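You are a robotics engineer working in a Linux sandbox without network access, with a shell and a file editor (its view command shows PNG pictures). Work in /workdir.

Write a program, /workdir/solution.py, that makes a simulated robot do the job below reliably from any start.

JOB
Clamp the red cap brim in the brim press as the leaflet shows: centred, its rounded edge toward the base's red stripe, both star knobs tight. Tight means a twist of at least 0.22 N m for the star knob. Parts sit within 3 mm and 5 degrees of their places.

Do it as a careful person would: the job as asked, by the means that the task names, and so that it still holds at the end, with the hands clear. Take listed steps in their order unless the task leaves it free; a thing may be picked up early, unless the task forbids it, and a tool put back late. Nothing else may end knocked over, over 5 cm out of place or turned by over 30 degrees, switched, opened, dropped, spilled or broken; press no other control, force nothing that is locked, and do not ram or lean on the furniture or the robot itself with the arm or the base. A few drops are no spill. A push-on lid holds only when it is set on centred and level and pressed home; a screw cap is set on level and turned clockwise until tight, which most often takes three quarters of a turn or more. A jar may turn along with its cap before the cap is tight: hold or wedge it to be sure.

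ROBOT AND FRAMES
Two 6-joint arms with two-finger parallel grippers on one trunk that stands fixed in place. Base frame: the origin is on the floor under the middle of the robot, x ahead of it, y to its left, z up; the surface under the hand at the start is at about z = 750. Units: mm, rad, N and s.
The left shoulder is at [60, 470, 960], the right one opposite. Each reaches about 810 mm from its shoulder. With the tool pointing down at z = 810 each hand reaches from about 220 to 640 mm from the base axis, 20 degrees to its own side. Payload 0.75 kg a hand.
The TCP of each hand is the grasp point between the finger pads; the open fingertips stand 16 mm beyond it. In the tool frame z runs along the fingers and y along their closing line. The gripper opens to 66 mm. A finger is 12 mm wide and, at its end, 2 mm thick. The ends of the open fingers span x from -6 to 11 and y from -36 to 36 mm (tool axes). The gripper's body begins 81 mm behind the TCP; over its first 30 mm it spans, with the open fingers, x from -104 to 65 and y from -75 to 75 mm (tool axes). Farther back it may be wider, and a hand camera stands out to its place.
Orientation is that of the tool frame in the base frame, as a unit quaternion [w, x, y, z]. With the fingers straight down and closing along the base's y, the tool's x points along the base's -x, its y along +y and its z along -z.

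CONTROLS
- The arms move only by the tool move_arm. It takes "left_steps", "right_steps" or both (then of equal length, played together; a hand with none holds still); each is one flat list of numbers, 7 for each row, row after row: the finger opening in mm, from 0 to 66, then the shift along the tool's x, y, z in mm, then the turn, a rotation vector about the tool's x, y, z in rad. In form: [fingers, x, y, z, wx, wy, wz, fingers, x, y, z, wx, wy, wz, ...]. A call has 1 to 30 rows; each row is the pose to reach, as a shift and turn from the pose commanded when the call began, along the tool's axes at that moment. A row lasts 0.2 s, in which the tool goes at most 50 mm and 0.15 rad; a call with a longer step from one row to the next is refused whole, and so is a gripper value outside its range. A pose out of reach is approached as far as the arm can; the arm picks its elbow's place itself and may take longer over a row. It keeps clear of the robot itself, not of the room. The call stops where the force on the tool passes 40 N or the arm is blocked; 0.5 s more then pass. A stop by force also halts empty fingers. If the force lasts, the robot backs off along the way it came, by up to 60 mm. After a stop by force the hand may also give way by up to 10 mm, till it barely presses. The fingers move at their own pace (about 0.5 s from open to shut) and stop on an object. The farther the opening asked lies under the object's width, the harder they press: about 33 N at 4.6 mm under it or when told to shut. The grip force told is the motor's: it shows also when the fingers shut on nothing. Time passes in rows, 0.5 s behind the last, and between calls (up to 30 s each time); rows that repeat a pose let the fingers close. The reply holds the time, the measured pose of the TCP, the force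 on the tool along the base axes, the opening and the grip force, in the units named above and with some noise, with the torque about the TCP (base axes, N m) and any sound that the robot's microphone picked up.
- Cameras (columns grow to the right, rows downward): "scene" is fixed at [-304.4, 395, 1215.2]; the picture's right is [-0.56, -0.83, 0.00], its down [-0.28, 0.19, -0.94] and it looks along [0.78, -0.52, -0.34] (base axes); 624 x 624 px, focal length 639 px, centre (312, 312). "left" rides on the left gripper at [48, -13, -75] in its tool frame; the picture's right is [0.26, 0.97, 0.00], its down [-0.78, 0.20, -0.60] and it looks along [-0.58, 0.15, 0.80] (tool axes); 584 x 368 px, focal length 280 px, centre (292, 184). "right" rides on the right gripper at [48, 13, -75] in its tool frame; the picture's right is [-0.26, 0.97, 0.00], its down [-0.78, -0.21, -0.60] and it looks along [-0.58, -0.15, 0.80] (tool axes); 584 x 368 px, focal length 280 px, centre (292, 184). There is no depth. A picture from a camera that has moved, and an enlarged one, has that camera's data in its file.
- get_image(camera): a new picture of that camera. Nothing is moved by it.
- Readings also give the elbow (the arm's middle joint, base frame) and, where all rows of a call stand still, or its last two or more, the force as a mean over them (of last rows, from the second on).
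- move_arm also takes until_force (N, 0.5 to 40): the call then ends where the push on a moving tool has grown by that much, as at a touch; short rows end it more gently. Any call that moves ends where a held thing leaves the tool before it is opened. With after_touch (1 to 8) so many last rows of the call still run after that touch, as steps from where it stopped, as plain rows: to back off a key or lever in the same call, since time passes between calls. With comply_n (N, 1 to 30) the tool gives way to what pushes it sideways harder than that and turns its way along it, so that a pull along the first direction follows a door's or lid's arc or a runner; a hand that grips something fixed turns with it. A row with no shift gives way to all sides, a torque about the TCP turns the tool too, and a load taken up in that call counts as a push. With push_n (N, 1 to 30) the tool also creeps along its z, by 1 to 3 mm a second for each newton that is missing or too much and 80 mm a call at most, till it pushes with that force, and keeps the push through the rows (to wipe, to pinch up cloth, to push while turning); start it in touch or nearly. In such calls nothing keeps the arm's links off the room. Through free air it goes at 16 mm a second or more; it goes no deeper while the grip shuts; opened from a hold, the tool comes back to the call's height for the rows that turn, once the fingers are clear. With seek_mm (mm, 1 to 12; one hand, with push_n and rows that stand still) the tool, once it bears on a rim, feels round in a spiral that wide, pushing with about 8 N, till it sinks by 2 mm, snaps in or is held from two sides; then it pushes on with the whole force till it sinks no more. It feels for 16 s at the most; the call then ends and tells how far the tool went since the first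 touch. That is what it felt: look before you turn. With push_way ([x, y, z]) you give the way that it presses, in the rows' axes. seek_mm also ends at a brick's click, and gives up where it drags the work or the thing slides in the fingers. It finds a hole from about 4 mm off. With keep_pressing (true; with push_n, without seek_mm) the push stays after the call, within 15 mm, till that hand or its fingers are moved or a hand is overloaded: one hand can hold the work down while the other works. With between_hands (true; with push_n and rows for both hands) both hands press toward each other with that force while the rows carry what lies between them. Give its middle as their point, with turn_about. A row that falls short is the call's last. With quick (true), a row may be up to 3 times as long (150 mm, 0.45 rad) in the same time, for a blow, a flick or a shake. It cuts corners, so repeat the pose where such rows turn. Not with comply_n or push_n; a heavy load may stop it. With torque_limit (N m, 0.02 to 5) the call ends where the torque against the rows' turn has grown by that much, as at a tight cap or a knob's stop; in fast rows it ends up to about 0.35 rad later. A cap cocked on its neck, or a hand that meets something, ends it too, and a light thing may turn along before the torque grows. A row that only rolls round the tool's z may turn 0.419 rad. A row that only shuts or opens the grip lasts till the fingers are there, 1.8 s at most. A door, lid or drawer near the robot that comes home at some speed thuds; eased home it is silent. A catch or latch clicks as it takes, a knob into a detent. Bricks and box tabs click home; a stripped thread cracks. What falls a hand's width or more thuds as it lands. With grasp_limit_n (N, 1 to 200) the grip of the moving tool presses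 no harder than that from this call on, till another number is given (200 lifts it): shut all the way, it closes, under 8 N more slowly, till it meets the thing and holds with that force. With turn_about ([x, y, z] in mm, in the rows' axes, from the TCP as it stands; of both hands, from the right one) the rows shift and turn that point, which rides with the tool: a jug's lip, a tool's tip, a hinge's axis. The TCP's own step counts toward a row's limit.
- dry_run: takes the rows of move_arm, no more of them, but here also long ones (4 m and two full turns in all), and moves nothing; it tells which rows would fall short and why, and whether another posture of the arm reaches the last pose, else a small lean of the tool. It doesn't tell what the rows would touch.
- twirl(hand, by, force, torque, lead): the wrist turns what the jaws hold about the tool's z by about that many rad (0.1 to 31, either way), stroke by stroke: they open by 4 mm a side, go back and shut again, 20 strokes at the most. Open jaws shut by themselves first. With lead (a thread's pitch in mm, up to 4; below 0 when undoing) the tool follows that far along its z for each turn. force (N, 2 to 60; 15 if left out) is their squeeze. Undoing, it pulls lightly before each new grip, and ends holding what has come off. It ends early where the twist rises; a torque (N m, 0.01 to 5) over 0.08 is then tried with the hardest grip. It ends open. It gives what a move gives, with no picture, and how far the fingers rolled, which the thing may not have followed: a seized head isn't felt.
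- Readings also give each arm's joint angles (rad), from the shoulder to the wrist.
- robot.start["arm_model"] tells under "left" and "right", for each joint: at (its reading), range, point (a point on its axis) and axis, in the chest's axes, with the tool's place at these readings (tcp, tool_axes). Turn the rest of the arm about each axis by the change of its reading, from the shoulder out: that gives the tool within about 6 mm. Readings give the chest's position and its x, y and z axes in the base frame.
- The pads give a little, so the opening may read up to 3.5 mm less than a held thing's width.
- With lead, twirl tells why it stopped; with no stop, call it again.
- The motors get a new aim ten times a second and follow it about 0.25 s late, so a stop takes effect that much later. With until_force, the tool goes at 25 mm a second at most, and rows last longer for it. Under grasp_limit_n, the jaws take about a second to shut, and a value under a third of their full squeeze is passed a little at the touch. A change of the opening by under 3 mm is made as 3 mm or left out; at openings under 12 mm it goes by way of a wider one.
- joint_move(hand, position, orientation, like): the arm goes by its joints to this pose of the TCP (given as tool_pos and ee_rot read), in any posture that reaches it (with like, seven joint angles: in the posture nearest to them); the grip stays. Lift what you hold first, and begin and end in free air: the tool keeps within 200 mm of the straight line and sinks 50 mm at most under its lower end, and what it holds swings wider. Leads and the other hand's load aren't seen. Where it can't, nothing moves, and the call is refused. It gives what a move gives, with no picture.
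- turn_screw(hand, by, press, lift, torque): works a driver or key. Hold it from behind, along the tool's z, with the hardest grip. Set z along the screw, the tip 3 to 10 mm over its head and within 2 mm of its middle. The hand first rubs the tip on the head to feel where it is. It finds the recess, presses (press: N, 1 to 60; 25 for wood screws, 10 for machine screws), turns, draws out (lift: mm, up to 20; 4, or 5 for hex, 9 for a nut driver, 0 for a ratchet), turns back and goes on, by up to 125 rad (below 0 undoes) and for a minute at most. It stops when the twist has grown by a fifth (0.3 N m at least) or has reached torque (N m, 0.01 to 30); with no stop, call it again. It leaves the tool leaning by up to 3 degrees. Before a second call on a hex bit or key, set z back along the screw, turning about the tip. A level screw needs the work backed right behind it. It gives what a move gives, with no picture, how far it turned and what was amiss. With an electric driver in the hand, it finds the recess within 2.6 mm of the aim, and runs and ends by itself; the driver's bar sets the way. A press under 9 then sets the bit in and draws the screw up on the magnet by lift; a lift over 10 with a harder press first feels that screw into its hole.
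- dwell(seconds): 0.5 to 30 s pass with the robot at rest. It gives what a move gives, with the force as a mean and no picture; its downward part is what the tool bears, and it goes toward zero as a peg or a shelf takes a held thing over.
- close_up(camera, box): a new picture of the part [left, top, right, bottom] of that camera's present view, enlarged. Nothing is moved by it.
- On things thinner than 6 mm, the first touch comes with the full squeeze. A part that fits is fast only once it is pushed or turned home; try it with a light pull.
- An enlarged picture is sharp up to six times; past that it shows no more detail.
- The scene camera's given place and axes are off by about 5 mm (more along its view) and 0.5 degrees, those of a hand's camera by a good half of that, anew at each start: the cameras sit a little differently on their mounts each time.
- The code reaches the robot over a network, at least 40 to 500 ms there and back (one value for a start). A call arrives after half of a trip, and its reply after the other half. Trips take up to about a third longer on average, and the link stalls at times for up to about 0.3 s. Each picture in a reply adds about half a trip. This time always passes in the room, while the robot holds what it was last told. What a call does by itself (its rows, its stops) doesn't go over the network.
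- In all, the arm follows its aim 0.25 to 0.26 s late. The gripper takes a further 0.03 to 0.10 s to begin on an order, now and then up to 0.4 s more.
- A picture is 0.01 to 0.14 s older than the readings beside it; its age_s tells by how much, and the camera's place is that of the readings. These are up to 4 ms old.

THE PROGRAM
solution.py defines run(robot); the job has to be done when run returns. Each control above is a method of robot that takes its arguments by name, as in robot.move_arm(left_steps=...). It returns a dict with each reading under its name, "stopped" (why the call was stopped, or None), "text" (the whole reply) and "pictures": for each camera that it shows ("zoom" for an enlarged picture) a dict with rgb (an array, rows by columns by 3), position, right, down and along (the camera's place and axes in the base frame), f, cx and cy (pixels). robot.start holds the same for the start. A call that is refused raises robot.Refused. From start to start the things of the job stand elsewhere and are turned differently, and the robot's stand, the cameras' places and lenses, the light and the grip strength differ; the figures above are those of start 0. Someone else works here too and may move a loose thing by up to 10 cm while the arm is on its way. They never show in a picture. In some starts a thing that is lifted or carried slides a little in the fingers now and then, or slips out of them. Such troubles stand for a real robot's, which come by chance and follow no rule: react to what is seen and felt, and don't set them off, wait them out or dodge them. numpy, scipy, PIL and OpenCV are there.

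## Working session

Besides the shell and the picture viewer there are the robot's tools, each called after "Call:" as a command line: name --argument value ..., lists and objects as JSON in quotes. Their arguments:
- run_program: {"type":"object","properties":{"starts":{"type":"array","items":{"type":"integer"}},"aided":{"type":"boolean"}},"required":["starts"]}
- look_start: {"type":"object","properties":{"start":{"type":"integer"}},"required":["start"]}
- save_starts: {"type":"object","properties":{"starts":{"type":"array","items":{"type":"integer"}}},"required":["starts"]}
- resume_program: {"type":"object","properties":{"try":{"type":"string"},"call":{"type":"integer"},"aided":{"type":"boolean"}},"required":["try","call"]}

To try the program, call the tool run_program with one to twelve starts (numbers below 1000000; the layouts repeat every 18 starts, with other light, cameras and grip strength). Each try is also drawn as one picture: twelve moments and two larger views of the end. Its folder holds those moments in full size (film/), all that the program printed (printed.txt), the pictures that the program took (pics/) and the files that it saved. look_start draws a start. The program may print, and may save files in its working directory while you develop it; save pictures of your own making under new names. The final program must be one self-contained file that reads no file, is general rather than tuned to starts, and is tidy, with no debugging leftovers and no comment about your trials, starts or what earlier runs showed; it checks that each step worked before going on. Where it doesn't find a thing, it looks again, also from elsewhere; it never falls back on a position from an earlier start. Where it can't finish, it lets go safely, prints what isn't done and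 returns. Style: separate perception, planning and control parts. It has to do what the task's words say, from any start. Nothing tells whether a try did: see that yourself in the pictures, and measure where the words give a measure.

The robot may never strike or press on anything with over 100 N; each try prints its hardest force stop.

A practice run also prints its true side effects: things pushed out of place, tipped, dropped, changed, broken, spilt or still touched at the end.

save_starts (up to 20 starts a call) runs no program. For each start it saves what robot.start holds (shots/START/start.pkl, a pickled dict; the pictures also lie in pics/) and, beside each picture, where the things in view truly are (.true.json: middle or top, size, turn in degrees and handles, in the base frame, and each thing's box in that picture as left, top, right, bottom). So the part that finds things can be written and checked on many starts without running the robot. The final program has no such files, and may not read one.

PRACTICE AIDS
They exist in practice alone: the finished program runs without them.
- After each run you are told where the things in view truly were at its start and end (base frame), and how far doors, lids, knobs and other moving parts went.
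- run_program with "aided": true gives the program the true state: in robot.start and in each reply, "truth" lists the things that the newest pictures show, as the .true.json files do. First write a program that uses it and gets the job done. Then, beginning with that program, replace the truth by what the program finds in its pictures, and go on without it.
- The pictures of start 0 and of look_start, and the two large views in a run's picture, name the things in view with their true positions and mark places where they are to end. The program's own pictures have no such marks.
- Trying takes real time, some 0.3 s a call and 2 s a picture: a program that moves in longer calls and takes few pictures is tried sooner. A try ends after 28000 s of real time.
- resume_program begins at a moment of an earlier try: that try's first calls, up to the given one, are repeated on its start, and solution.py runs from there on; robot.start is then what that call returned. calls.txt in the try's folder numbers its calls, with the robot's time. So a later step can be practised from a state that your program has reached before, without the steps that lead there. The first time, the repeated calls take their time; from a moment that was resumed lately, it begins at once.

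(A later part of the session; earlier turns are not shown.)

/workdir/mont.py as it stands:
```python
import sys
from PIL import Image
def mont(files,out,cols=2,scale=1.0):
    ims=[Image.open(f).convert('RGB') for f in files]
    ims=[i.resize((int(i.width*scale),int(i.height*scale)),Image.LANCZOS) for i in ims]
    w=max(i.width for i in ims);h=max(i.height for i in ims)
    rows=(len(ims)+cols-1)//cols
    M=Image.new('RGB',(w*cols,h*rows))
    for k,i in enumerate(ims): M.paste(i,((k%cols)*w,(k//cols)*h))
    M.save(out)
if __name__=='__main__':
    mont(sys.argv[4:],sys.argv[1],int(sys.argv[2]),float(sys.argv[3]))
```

View /workdir/v/a.png

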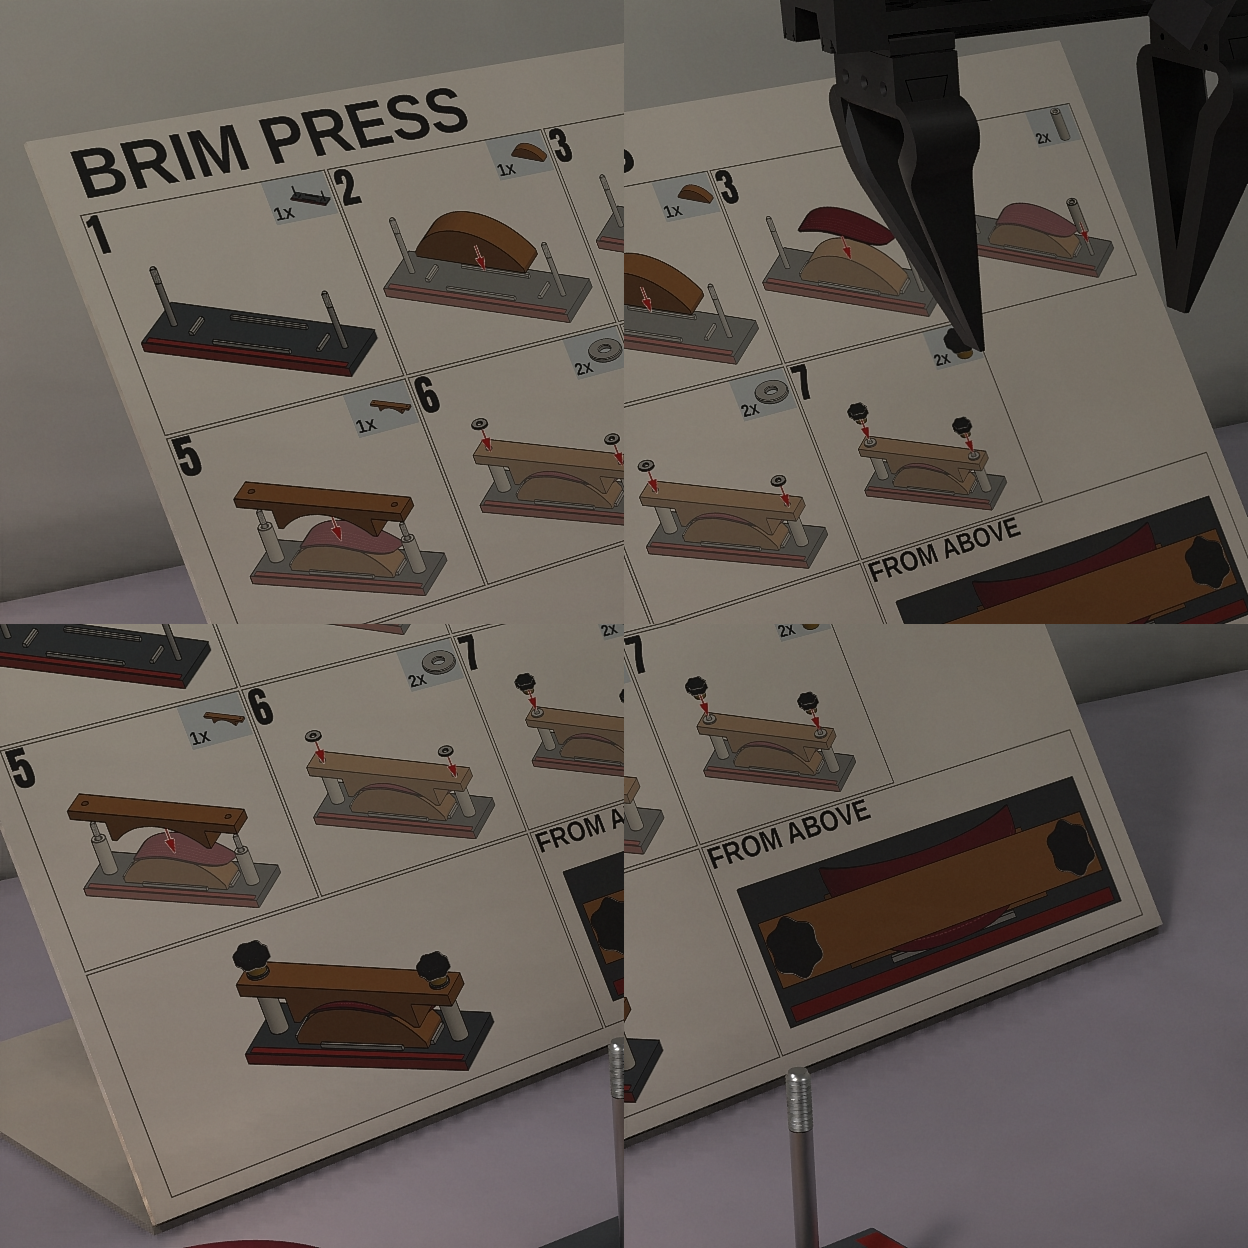

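View /workdir/v/b.png

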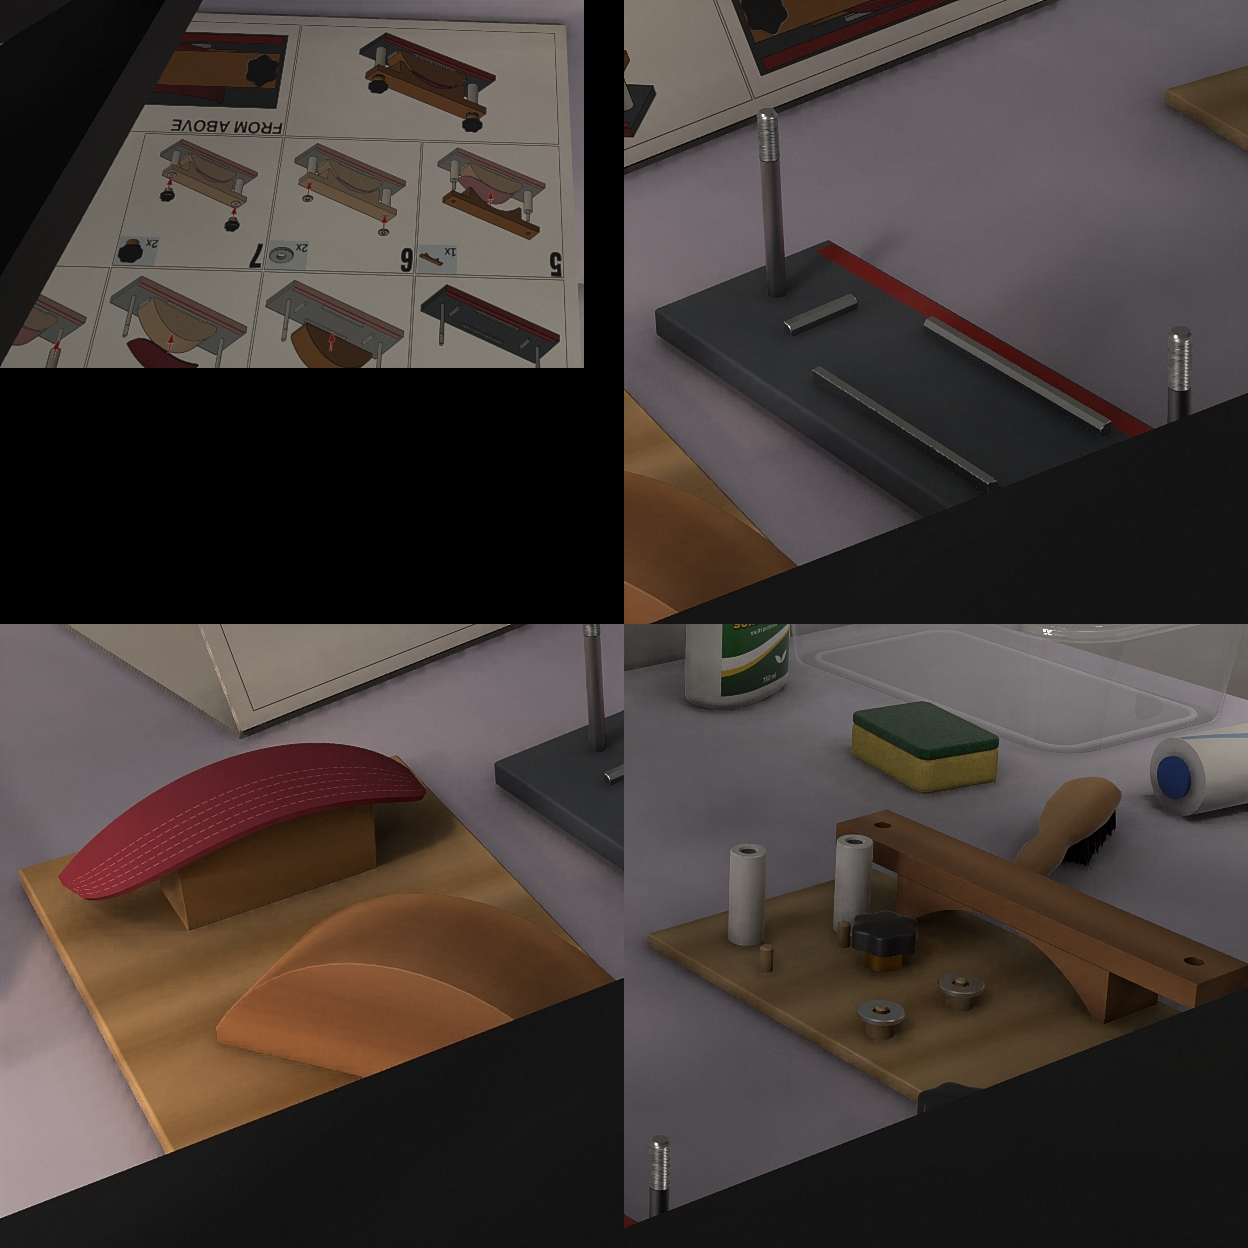

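```bash
cd /workdir; ls shots/0/pics; python3 mont.py v/a.png 3 1 shots/{0,1,2,3,4,5}/pics/000_scene.png; python3 mont.py v/b.png 3 1 shots/{6,7,8,9,10,11}/pics/000_scene.png; python3 mont.py v/c.png 3 1 shots/{12,13,14,15,16,17}/pics/000_scene.png
python3 - <<'E'
import json,pickle
for s in range(18):
    T={}
    for c in ['scene','left','right']:
        for t in json.load(open(f'shots/{s}/pics/000_{c}.true.json'))['things']:
            T[(t['name'],tuple(t['centre']))]=t
    st=pickle.load(open(f'shots/{s}/start.pkl','rb'))
    print('START',s,st['left_tool_pos'],st['right_tool_pos'],st['chest position'], st['pictures']['scene']['position'], [round(st['pictures'][c]['f']) for c in ['scene','left','right']])
    for k,t in sorted(T.items()):
        print('   ',t['name'],[int(x) for x in t['centre']],[int(x) for x in t['size']],int(t['yaw']),t['tilt'],int(t['foot_top_z'][0]))
E
```

```text
000_left.json
000_left.png
000_left.true.json
000_right.json
000_right.png
000_right.true.json
000_scene.json
000_scene.png
000_scene.true.json
START 0 [350.2, 47.3, 1031.9] [314.9, -276.4, 1122.8] [0.1, -0.0, 959.9] [-304.4  395.  1215.2] [639, 280, 280]
    brim board [358, 207, 777] [170, 260, 54] -90 0 750
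    brim press leaflet [694, -10, 883] [420, 193, 265] -78 0 750
    cap brim [418, 207, 788] [152, 68, 38] -90 0 769
    cap brush [459, -478, 766] [175, 38, 32] -62 0 750
    clamp board [365, -285, 761] [170, 290, 23] -90 0 750
    lower mould [274, 193, 783] [159, 46, 50] -143 0 758
    press base [319, 32, 796] [270, 85, 93] 8 0 750
    star knob [252, -187, 763] [37, 37, 26] 0 0 750
    star knob [404, -281, 771] [37, 37, 26] -77 0 758
    stop sleeve [449, -298, 785] [20, 19, 54] -87 0 758
    stop sleeve [472, -241, 785] [20, 19, 54] 0 0 758
    upper mould [365, -345, 780] [260, 40, 43] 0 0 758
    washer [345, -280, 769] [24, 23, 3] -90 0 768
    washer [345, -225, 769] [24, 23, 3] -90 0 768
START 1 [350.2, 43.6, 1011.7] [311.3, -167.3, 1068.9] [0.1, 0.1, 960.1] [  27.9 -734.2 1137.1] [701, 280, 280]
    brim board [445, 204, 777] [170, 260, 54] -92 0 750
    cap brim [505, 201, 788] [152, 68, 38] -92 0 769
    clamp board [465, -285, 761] [170, 290, 23] -90 0 750
    lower mould [391, 305, 780] [159, 46, 50] 178 15 750
    press base [411, -74, 796] [270, 85, 93] -178 0 750
    star knob [365, -280, 771] [37, 37, 26] -90 0 758
    star knob [561, -186, 763] [37, 37, 26] -73 0 750
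    stop sleeve [621, -250, 777] [20, 19, 54] 126 0 750
    stop sleeve [640, -197, 760] [20, 19, 54] 79 90 747
    upper mould [465, -345, 780] [260, 40, 43] 0 0 758
    washer [445, -280, 769] [24, 23, 3] -90 0 768
    washer [445, -225, 769] [24, 23, 3] -90 0 768
START 2 [332.7, 118.0, 991.5] [378.0, -175.2, 992.2] [0.1, -0.1, 959.8] [-1.0000e-01  7.8150e+02  1.2668e+03] [733, 280, 280]
    brim board [418, 310, 777] [170, 260, 54] -79 0 750
    brim press leaflet [719, 98, 883] [420, 193, 265] -87 0 750
    cap brim [477, 322, 788] [152, 68, 38] -79 0 769
    cap brush [509, -378, 766] [175, 38, 32] -62 0 750
    clamp board [425, -162, 761] [170, 290, 23] -87 0 750
    lower mould [280, 342, 783] [159, 46, 50] 96 0 758
    press base [397, 67, 796] [270, 85, 93] -19 0 750
    star knob [325, -162, 771] [37, 37, 26] -87 0 758
    star knob [347, -99, 771] [37, 37, 26] 31 0 758
    stop sleeve [501, -128, 785] [20, 19, 54] -119 0 758
    stop sleeve [550, -163, 785] [20, 19, 54] -174 0 758
    upper mould [429, -222, 780] [260, 40, 43] 3 0 758
    washer [402, -103, 769] [24, 23, 3] -87 0 768
    washer [405, -158, 769] [24, 23, 3] -87 0 768
START 3 [396.1, 211.1, 992.1] [340.4, -90.0, 991.1] [-0.1, -0.0, 960.2] [ 350.7 -679.4 1163.9] [664, 280, 280]
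    brim board [470, 360, 777] [170, 260, 54] -85 0 750
    brim press leaflet [783, 126, 883] [420, 193, 265] -85 0 750
    cap brim [529, 365, 788] [152, 68, 38] -85 0 769
    cap brush [559, -328, 766] [175, 38, 32] -62 0 750
    clamp board [422, -116, 761] [170, 290, 23] -86 0 750
    lower mould [364, 341, 783] [159, 46, 50] -132 0 758
    press base [473, 55, 796] [270, 85, 93] 180 0 750
    star knob [315, -47, 771] [37, 37, 26] -87 0 758
    star knob [585, -58, 765] [37, 37, 26] 6 56 739
    stop sleeve [448, -83, 785] [20, 19, 54] -64 0 758
    stop sleeve [518, -91, 785] [20, 19, 54] -66 0 758
    upper mould [426, -175, 780] [260, 40, 43] 4 0 758
    washer [397, -57, 769] [24, 23, 3] -86 0 768
    washer [401, -112, 769] [24, 23, 3] -86 0 768
START 4 [304.9, 180.2, 1074.7] [334.6, -113.2, 991.9] [0.1, -0.1, 959.9] [ 206.4  952.5 1087.7] [692, 280, 280]
    brim board [370, 365, 777] [170, 260, 54] -90 0 750
    cap brim [430, 365, 788] [152, 68, 38] -90 0 769
    cap brush [459, -328, 766] [175, 38, 32] -62 0 750
    clamp board [365, -135, 761] [170, 290, 23] -90 0 750
    lower mould [259, 390, 783] [159, 46, 50] -145 0 758
    press base [349, 113, 796] [270, 85, 93] -112 0 750
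    star knob [209, -117, 763] [37, 37, 26] 72 0 750
    star knob [430, -95, 771] [37, 37, 26] -176 1 758
    stop sleeve [295, -132, 785] [20, 19, 54] 46 0 758
    stop sleeve [521, -36, 777] [20, 19, 54] -56 0 750
    upper mould [365, -195, 780] [260, 40, 43] 0 0 758
    washer [345, -130, 769] [24, 23, 3] -90 0 768
    washer [345, -75, 769] [24, 23, 3] -90 0 768
START 5 [332.9, 117.9, 1013.6] [368.2, -196.6, 1027.3] [-0.1, 0.0, 959.9] [ 278.3 1178.5 1373.4] [857, 280, 280]
    brim board [405, 257, 777] [170, 260, 54] -101 0 750
    brim press leaflet [716, 133, 883] [420, 193, 265] -106 0 750
    cap brim [464, 246, 788] [152, 68, 38] -101 0 769
    cap brush [509, -428, 766] [175, 38, 32] -62 0 750
    clamp board [391, -220, 761] [170, 290, 23] -86 0 750
    lower mould [337, 297, 783] [159, 46, 50] -19 0 758
    press base [401, 8, 796] [270, 85, 93] -150 0 750
    star knob [282, -155, 771] [37, 37, 26] 85 0 758
    star knob [519, -170, 771] [37, 37, 26] 154 0 758
    stop sleeve [312, -239, 785] [20, 19, 54] 11 0 758
    stop sleeve [421, -194, 785] [20, 19, 54] -128 0 758
    upper mould [395, -280, 780] [260, 40, 43] 4 0 758
    washer [367, -162, 769] [24, 23, 3] -86 0 768
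    washer [371, -216, 769] [24, 23, 3] -86 0 768
START 6 [344.8, 76.2, 1032.3] [421.7, -272.1, 1031.7] [0.2, 0.0, 960.1] [  48.8 -799.6 1162. ] [735, 280, 280]
    brim board [395, 196, 777] [170, 260, 54] -86 0 750
    brim press leaflet [721, -120, 883] [420, 193, 265] -93 0 750
    cap brim [454, 201, 788] [152, 68, 38] -86 0 769
    cap brush [509, -478, 766] [175, 38, 32] -62 0 750
    clamp board [431, -273, 761] [170, 290, 23] -83 0 750
    lower mould [279, 306, 781] [159, 46, 50] -88 4 750
    press base [373, -7, 796] [270, 85, 93] 158 0 750
    star knob [300, -286, 771] [37, 37, 26] -140 0 758
    star knob [304, -189, 765] [37, 37, 26] -113 58 739
    stop sleeve [484, -219, 785] [20, 19, 54] 97 0 758
    stop sleeve [564, -227, 785] [20, 19, 54] 70 0 758
    upper mould [439, -332, 780] [260, 40, 43] 7 0 758
    washer [404, -216, 769] [24, 23, 3] -83 0 768
    washer [411, -270, 769] [24, 23, 3] -83 0 768
START 7 [271.7, 101.1, 1067.8] [269.8, -101.9, 1072.7] [-0.2, 0.0, 959.9] [ 216.  -713.1 1113. ] [717, 280, 280]
    brim board [482, 325, 777] [170, 260, 54] -92 0 750
    cap brim [542, 322, 788] [152, 68, 38] -92 0 769
    clamp board [463, -188, 761] [170, 290, 23] -89 0 750
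    lower mould [385, 303, 783] [159, 46, 50] 70 0 758
    press base [560, 68, 796] [270, 85, 93] -115 0 750
    star knob [272, -118, 763] [37, 37, 26] 46 180 750
    star knob [327, -184, 771] [37, 37, 26] 130 0 758
    stop sleeve [480, -161, 785] [20, 19, 54] -14 0 758
    stop sleeve [566, -192, 785] [20, 19, 54] -143 0 758
    upper mould [463, -248, 780] [260, 40, 43] 1 0 758
    washer [442, -183, 769] [24, 23, 3] -89 0 768
    washer [442, -128, 769] [24, 23, 3] -89 0 768
START 8 [339.5, 97.2, 991.9] [392.8, -285.3, 1050.4] [0.2, 0.1, 960.0] [ 170.3 -832.4 1297.3] [574, 280, 280]
    brim board [460, 205, 777] [170, 260, 54] -88 0 750
    cap brim [520, 207, 788] [152, 68, 38] -88 0 769
    cap brush [559, -478, 766] [175, 38, 32] -62 0 750
    clamp board [475, -274, 761] [170, 290, 23] -94 0 750
    lower mould [340, 217, 783] [159, 46, 50] -44 0 758
    press base [494, -26, 796] [270, 85, 93] -165 0 750
    star knob [379, -208, 771] [37, 37, 26] -94 0 758
    star knob [664, -285, 763] [37, 37, 26] 16 180 750
    stop sleeve [307, -199, 777] [20, 19, 54] 9 0 750
    stop sleeve [596, -155, 760] [20, 19, 54] 178 90 746
    upper mould [471, -334, 780] [260, 40, 43] -4 0 758
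    washer [455, -268, 769] [24, 23, 3] -94 0 768
    washer [459, -213, 769] [24, 23, 3] -94 0 768
START 9 [271.9, 100.1, 1071.9] [266.8, -111.9, 1087.4] [0.0, 0.1, 960.1] [  44.8 1148.1 1390.3] [857, 280, 280]
    brim board [348, 273, 777] [170, 260, 54] -94 0 750
    cap brim [408, 269, 788] [152, 68, 38] -94 0 769
    clamp board [350, -230, 761] [170, 290, 23] -92 0 750
    lower mould [246, 216, 783] [159, 46, 50] 93 0 758
    press base [442, 23, 796] [270, 85, 93] -76 0 750
    star knob [217, -223, 771] [37, 37, 26] 132 0 758
    star knob [402, -177, 771] [37, 37, 26] -171 2 758
    stop sleeve [227, -166, 785] [20, 19, 54] -6 0 758
    stop sleeve [523, -172, 777] [20, 19, 54] 38 0 750
    upper mould [432, -296, 776] [260, 40, 43] 178 3 747
    washer [330, -224, 769] [24, 23, 3] -92 0 768
    washer [333, -169, 769] [24, 23, 3] -92 0 768
START 10 [320.6, 149.4, 1025.9] [336.1, -107.5, 1015.6] [0.1, 0.0, 959.9] [ 117.9  830.  1100.5] [663, 280, 280]
    brim board [470, 319, 777] [170, 260, 54] -96 0 750
    cap brim [530, 312, 788] [152, 68, 38] -96 0 769
    cap brush [559, -378, 766] [175, 38, 32] -62 0 750
    clamp board [443, -163, 761] [170, 290, 23] -86 0 750
    lower mould [384, 285, 783] [159, 46, 50] 45 0 758
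    press base [447, 76, 796] [270, 85, 93] 152 0 750
    star knob [316, -107, 771] [37, 37, 26] 16 0 758
    star knob [342, -164, 771] [37, 37, 26] -86 0 758
    stop sleeve [379, -107, 785] [20, 19, 54] -73 0 758
    stop sleeve [615, -96, 760] [20, 19, 54] 94 90 747
    upper mould [446, -223, 780] [260, 40, 43] 4 0 758
    washer [419, -104, 769] [24, 23, 3] -86 0 768
    washer [422, -159, 769] [24, 23, 3] -86 0 768
START 11 [285.0, 212.0, 1117.2] [346.8, -55.8, 990.6] [-0.1, 0.1, 959.9] [  36.6  831.3 1297.8] [701, 280, 280]
    brim board [470, 365, 777] [170, 260, 54] -90 0 750
    brim press leaflet [765, -17, 883] [420, 193, 265] -92 0 750
    cap brim [530, 365, 788] [152, 68, 38] -90 0 769
    cap brush [559, -328, 766] [175, 38, 32] -62 0 750
    clamp board [465, -135, 761] [170, 290, 23] -90 0 750
    lower mould [318, 429, 779] [159, 46, 50] -95 13 750
    press base [477, 172, 796] [270, 85, 93] 16 0 750
    star knob [253, -127, 763] [37, 37, 26] 96 180 750
    star knob [330, -75, 771] [37, 37, 26] 38 0 758
    stop sleeve [588, -39, 777] [20, 19, 54] 31 0 750
    stop sleeve [623, -79, 777] [20, 19, 54] -94 0 750
    upper mould [465, -195, 780] [260, 40, 43] 0 0 758
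    washer [445, -130, 769] [24, 23, 3] -90 0 768
    washer [445, -75, 769] [24, 23, 3] -90 0 768
START 12 [328.0, 132.0, 1034.2] [373.7, -185.7, 992.8] [-0.0, -0.1, 959.9] [ 190.3  874.5 1180.2] [695, 280, 280]
    brim board [426, 316, 777] [170, 260, 54] -91 0 750
    brim press leaflet [720, 95, 883] [420, 193, 265] -97 0 750
    cap brim [486, 315, 788] [152, 68, 38] -91 0 769
    cap brush [509, -378, 766] [175, 38, 32] -62 0 750
    clamp board [415, -185, 761] [170, 290, 23] -90 0 750Traceback (most recent call last):
  File "<stdin>", line 10, in <module>
KeyError: 'size'
```

View /workdir/v/a.png

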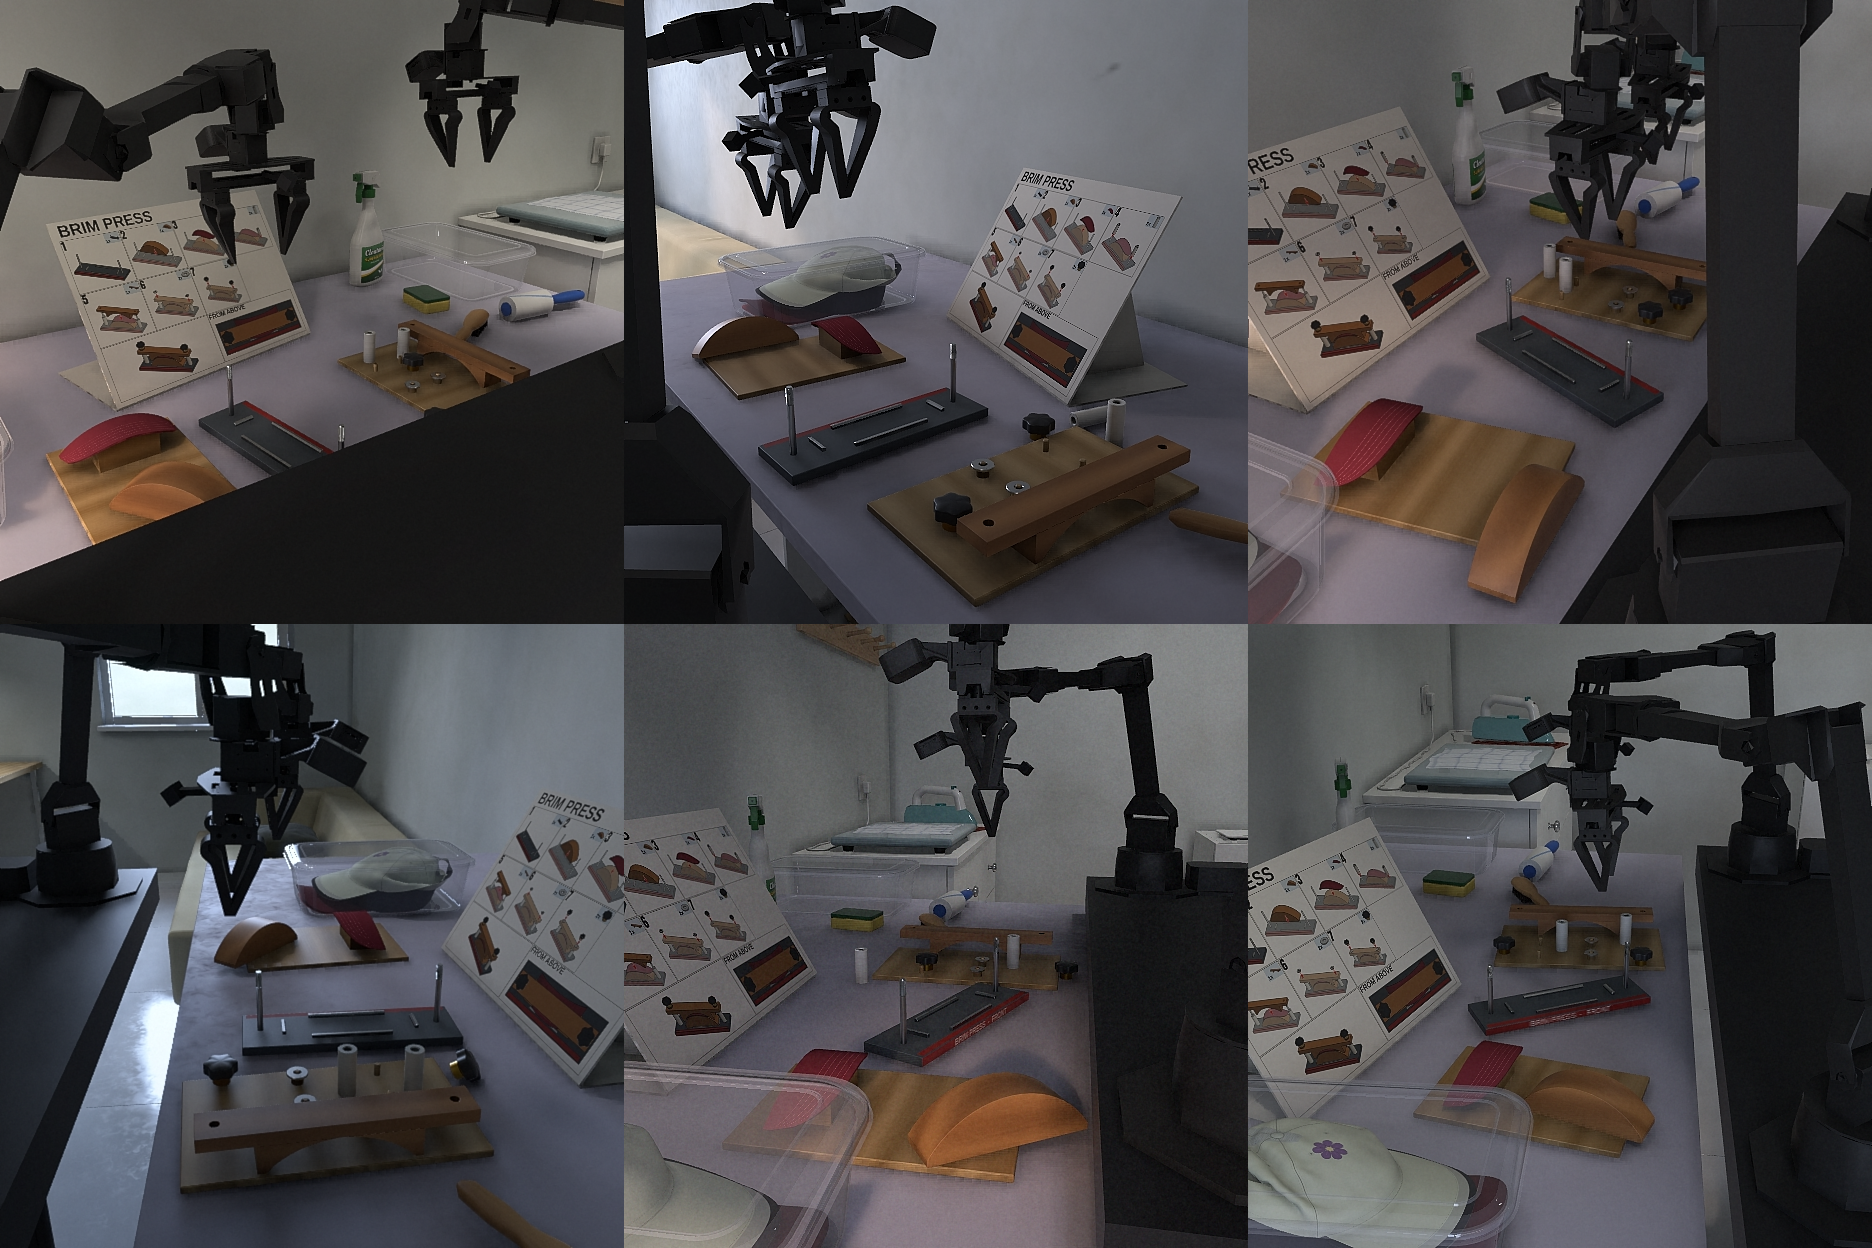

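View /workdir/v/b.png

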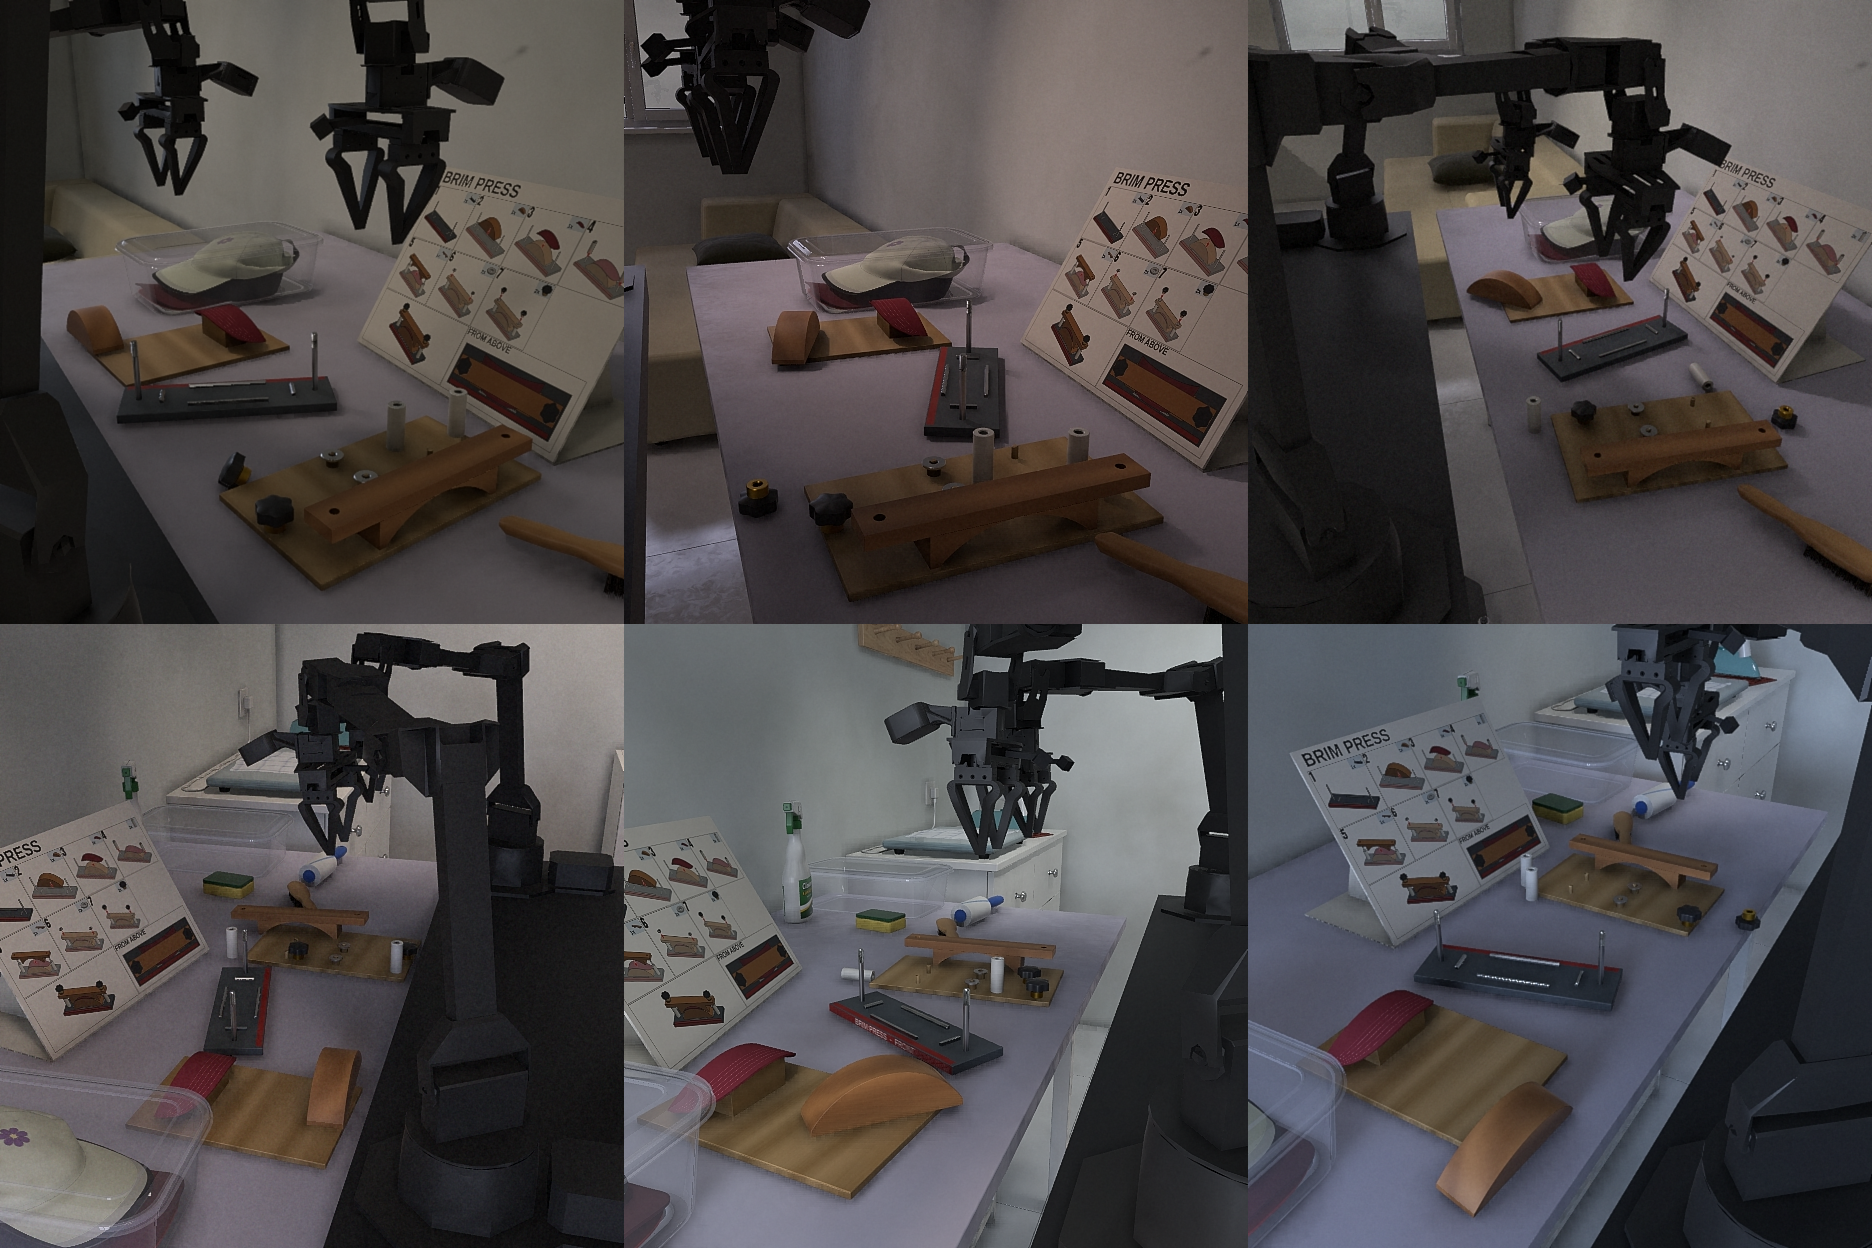

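View /workdir/v/c.png

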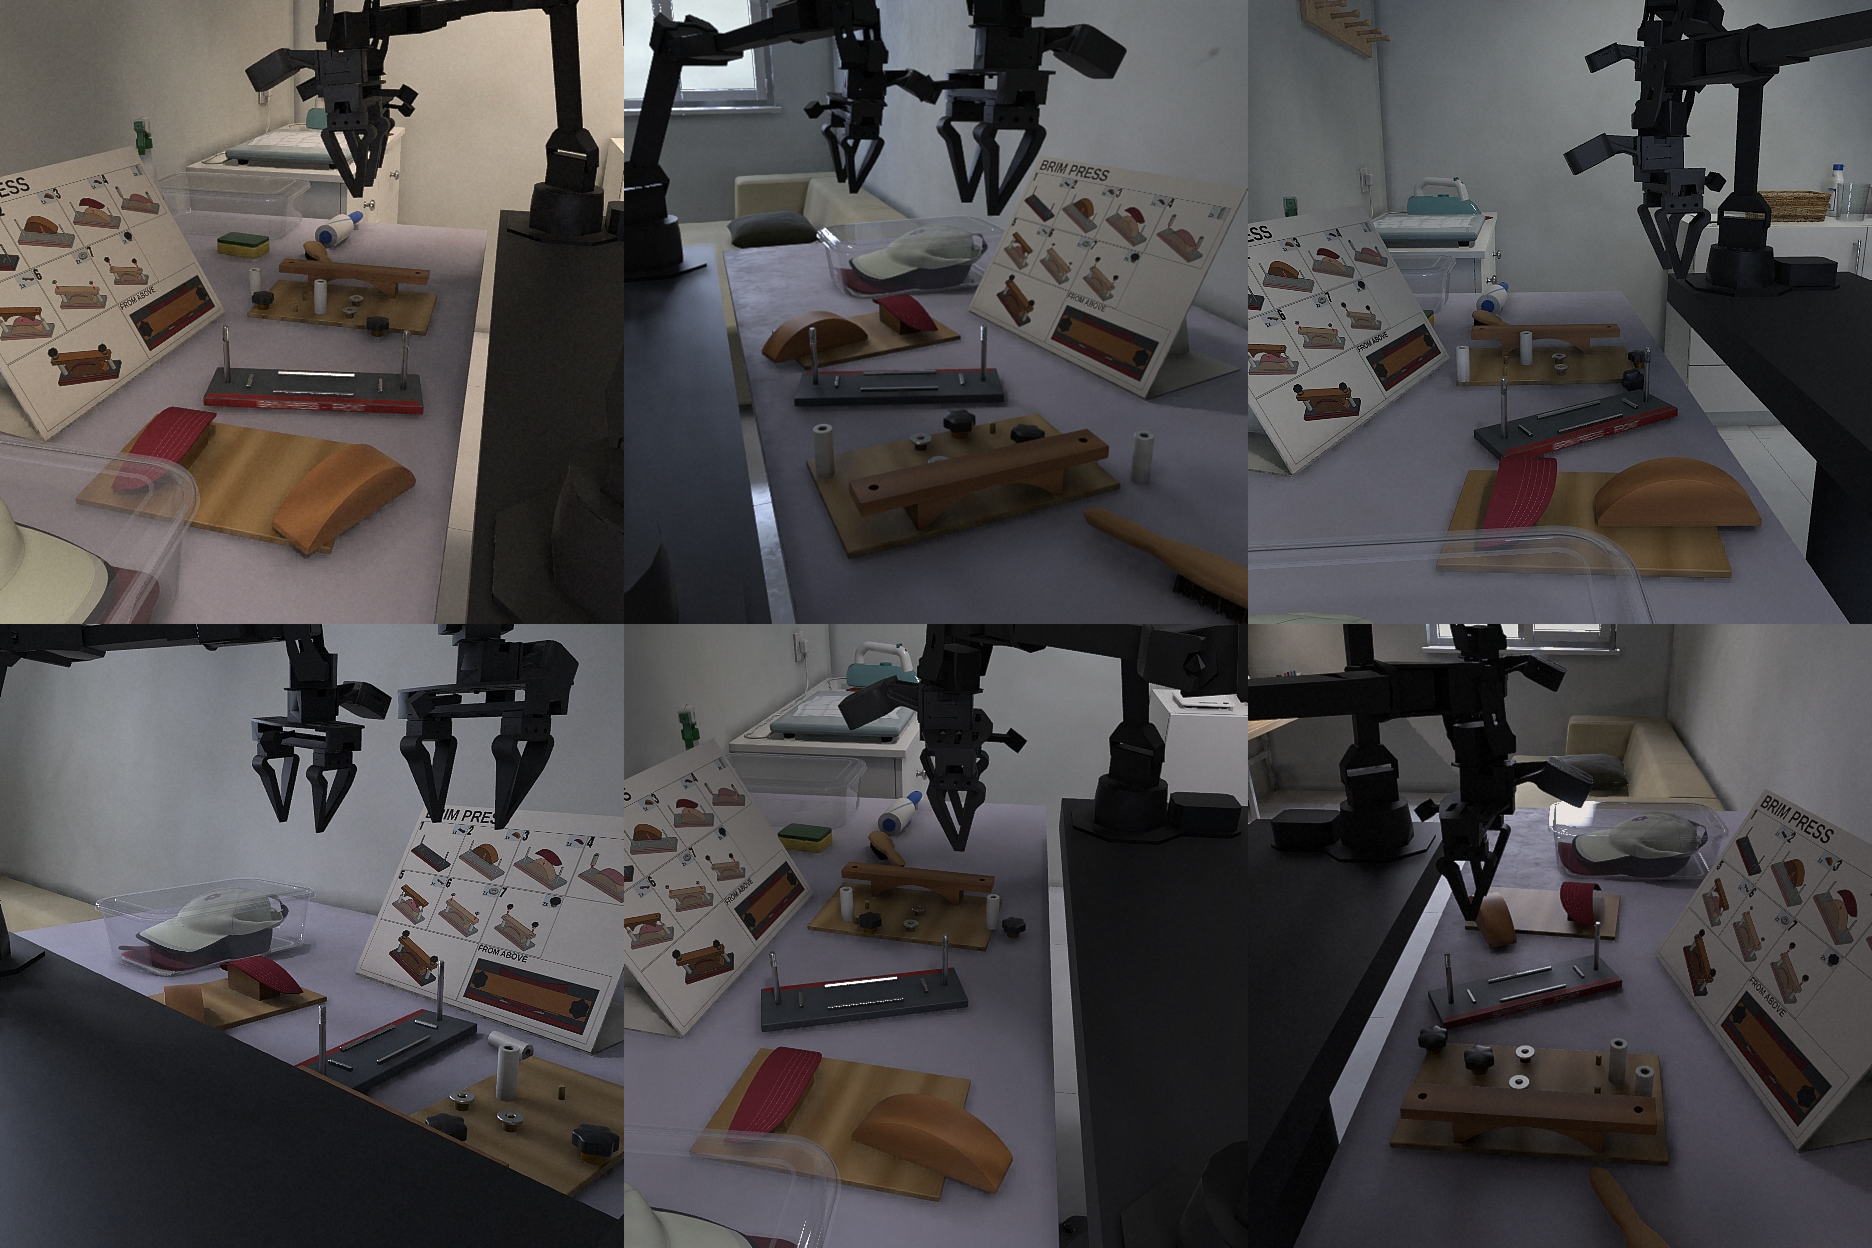

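```bash
cd /workdir; python3 - <<'E'
import json,pickle
for s in range(12,18):
    T={}
    for c in ['scene','left','right']:
        for t in json.load(open(f'shots/{s}/pics/000_{c}.true.json'))['things']:
            if 'centre' in t and 'size' in t: T[(t['name'],tuple(t['centre']))]=t
            else: print('  ??',t)
    st=pickle.load(open(f'shots/{s}/start.pkl','rb'))
    print('START',s,st['left_tool_pos'],st['right_tool_pos'], st['pictures']['scene']['position'], [round(st['pictures'][c]['f'],1) for c in ['scene','left','right']])
    for k,t in sorted(T.items()):
        if t['name'] in('washer','cap brush'): continue
        print('   ',t['name'],[int(x) for x in t['centre']],int(t['yaw']),t['tilt'],int(t['foot_top_z'][0]))
E
cat runs/002_start0/calls.txt | head -5; free -g; pip list 2>/dev/null | head -50
```

```text
  ?? {'name': 'lint roller roll', 'centre': [522.0, -557.0, 776.0], 'moves': 'turns', 'axis': [0.14, 0.99, 0.0], 'pivot': [515.0, -610.0, 776.0], 'now': 0.0, 'shut_open': [0.0, 360.0], 'box': [315, 214, 354, 249]}
  ?? {'name': 'lint roller roll', 'centre': [522.0, -557.0, 776.0], 'moves': 'turns', 'axis': [0.14, 0.99, 0.0], 'pivot': [515.0, -610.0, 776.0], 'now': 0.0, 'shut_open': [0.0, 360.0]}
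  ?? {'name': 'lint roller roll', 'centre': [522.0, -557.0, 776.0], 'moves': 'turns', 'axis': [0.14, 0.99, 0.0], 'pivot': [515.0, -610.0, 776.0], 'now': 0.0, 'shut_open': [0.0, 360.0], 'box': [24, 191, 114, 228]}
START 12 [328.0, 132.0, 1034.2] [373.7, -185.7, 992.8] [ 190.3  874.5 1180.2] [694.9, 279.6, 279.6]
    brim board [426, 316, 777] -91 0 750
    brim press leaflet [720, 95, 883] -97 0 750
    cap brim [486, 315, 788] -91 0 769
    clamp board [415, -185, 761] -90 0 750
    lower mould [292, 339, 783] 61 8 750
    press base [386, 123, 796] -169 0 750
    star knob [343, -87, 763] -48 0 750
    star knob [541, -126, 771] 68 0 758
    stop sleeve [445, -133, 785] 157 0 758
    stop sleeve [574, -182, 777] -124 0 750
    upper mould [415, -245, 780] 0 0 758
START 13 [346.4, 67.9, 1027.9] [395.1, -264.3, 1061.9] [ 160.1 -821.5 1159.3] [705.0, 279.6, 279.6]
    brim board [393, 219, 777] -80 0 750
    brim press leaflet [733, 97, 883] -78 0 750
    cap brim [452, 229, 788] -80 0 769
    clamp board [392, -220, 761] -86 0 750
    lower mould [308, 183, 783] 19 0 758
    press base [390, 3, 796] 164 0 750
    star knob [419, -148, 771] 82 0 758
    star knob [478, -205, 772] 70 5 756
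    stop sleeve [257, -180, 785] 60 0 758
    stop sleeve [571, -287, 777] 63 0 750
    upper mould [396, -280, 780] 4 0 758
START 14 [338.8, 99.6, 991.8] [291.1, -200.5, 1120.6] [ 505.1  795.3 1114.3] [641.3, 279.6, 279.6]
    brim board [448, 227, 777] -95 0 750
    cap brim [508, 221, 788] -95 0 769
    clamp board [465, -235, 761] -90 0 750
    lower mould [355, 231, 783] -3 0 758
    press base [432, 11, 796] -152 0 750
    star knob [309, -226, 763] -160 0 750
    star knob [339, -120, 768] 2 90 742
    stop sleeve [500, -231, 785] -72 0 758
    stop sleeve [599, -157, 785] -32 0 758
    upper mould [465, -295, 780] 0 0 758
START 15 [336.5, 108.2, 1033.2] [324.1, -142.0, 1051.3] [-197.6 -520.2 1099.4] [732.6, 279.6, 279.6]
    brim board [353, 304, 777] -92 0 750
    brim press leaflet [683, 65, 883] -94 0 750
    cap brim [413, 301, 788] -92 0 769
    clamp board [365, -185, 761] -90 0 750
    lower mould [265, 253, 783] 61 0 758
    press base [397, 23, 796] -174 0 750
    star knob [274, -161, 771] -162 0 758
    star knob [353, -258, 771] -148 0 758
    stop sleeve [397, -141, 785] -134 0 758
    stop sleeve [513, -69, 760] 172 90 747
    upper mould [217, -126, 776] 85 3 747
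START 16 [325.3, 140.8, 1046.7] [371.3, -189.0, 992.2] [ 261.6  813.1 1293.6] [700.5, 279.6, 279.6]
    brim board [433, 264, 777] -95 0 750
    brim press leaflet [730, -64, 883] -97 0 750
    cap brim [493, 258, 788] -95 0 769
    clamp board [433, -208, 761] -96 0 750
    lower mould [327, 304, 783] -18 0 758
    press base [453, 47, 796] 19 0 750
    star knob [258, -165, 763] -44 0 750
    star knob [482, -137, 771] -163 0 758
    stop sleeve [293, -174, 785] -104 0 758
    stop sleeve [527, -170, 785] 82 0 758
    upper mould [427, -268, 780] -6 0 758
START 17 [309.3, 172.6, 1062.3] [340.9, -86.0, 991.5] [ 443.5 -678.1 1263.7] [634.4, 279.6, 279.6]
    brim board [390, 353, 777] -96 0 750
    brim press leaflet [719, 30, 883] -75 0 750
    cap brim [450, 347, 788] -96 0 769
    clamp board [404, -130, 761] -93 0 750
    lower mould [296, 289, 783] 113 0 758
    press base [376, 90, 796] 26 0 750
    star knob [271, -55, 771] -119 0 758
    star knob [333, -91, 771] 16 0 758
    stop sleeve [497, -100, 785] -140 0 758
    stop sleeve [523, -147, 785] -113 0 758
    upper mould [401, -190, 780] -3 0 758
1 0.1 s close_up
2 0.5 s close_up
3 0.9 s close_up
4 1.3 s close_up
5 1.6 s close_up
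               total        used        free      shared  buff/cache   available
Mem:               3           0           3           0           0           3
Swap:              0           0           0
```

Call:
look_start --start 7

```text
clock: 0.0
left_tool_pos: [271.7, 101.1, 1067.8]
left_ee_rot: [-0.006, 0.001, 1.0, 0.01]
left_ft_force: [-0.4, 0.2, -0.3]
left_wrist_torque: [-0.01, 0.02, 0.01]
left_opening: 65.9
left_finger_force: 0.0
left_joint angles: [1.049, 0.248, 0.0, 1.22, 0.002, 1.696, 1.047]
left_elbow: [125.2, 355.9, 1235.9]
right_tool_pos: [269.8, -101.9, 1072.7]
right_ee_rot: [-0.005, -0.004, 1.0, -0.009]
right_ft_force: [-0.3, 0.7, -0.2]
right_wrist_torque: [-0.05, 0.03, -0.01]
right_opening: 65.9
right_finger_force: 0.1
right_joint angles: [1.052, 0.244, 0.0, 1.208, 0.002, 1.71, 1.045]
right_elbow: [125.1, -356.9, 1237.0]
chest position: [-0.2, 0.0, 959.9]
chest axes: [[1.0, 0.0, 0.0], [0.0, 1.0, 0.0], [0.0, 0.0, 1.0]]
pictures: runs/003_start7/pics/000_scene.png, runs/003_start7/pics/000_right.png, runs/003_start7/pics/000_left.png
```

View /workdir/runs/003_start7/pics/000_scene.png

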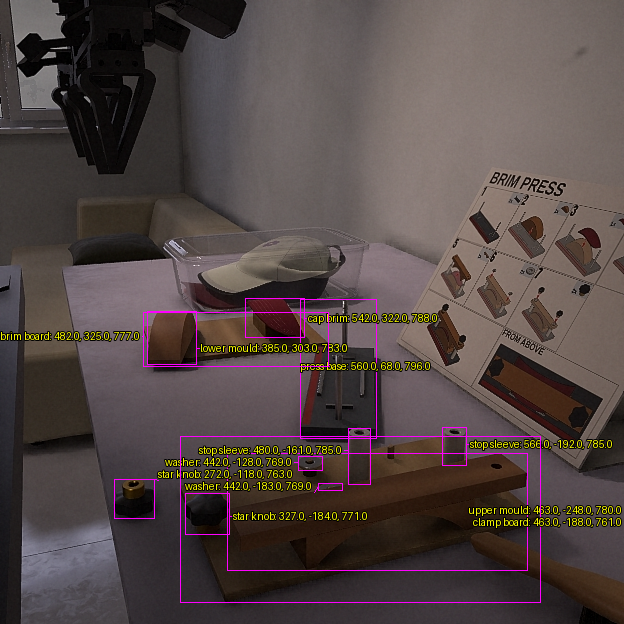

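```bash
cd /workdir; python3 mont.py v/a.png 2 1 shots/7/pics/000_{left,right}.png shots/15/pics/000_{left,right}.png; which gcc g++ cc; python3 -c "import mujoco" ; python3 -c "import numba"; python3 -c "import matplotlib"; python3 -c "import sklearn"; python3 -c "import torch"; python3 --version
```

```text
Python 3.13.15which: no gcc in (/usr/local/sbin:/usr/local/bin:/usr/sbin:/usr/bin:/sbin:/bin)
which: no g++ in (/usr/local/sbin:/usr/local/bin:/usr/sbin:/usr/bin:/sbin:/bin)
which: no cc in (/usr/local/sbin:/usr/local/bin:/usr/sbin:/usr/bin:/sbin:/bin)
Traceback (most recent call last):
  File "<string>", line 1, in <module>
    import numba
ModuleNotFoundError: No module named 'numba'
Traceback (most recent call last):
  File "<string>", line 1, in <module>
    import matplotlib
ModuleNotFoundError: No module named 'matplotlib'
Traceback (most recent call last):
  File "<string>", line 1, in <module>
    import sklearn
ModuleNotFoundError: No module named 'sklearn'
Traceback (most recent call last):
  File "<string>", line 1, in <module>
    import torch
ModuleNotFoundError: No module named 'torch'
```

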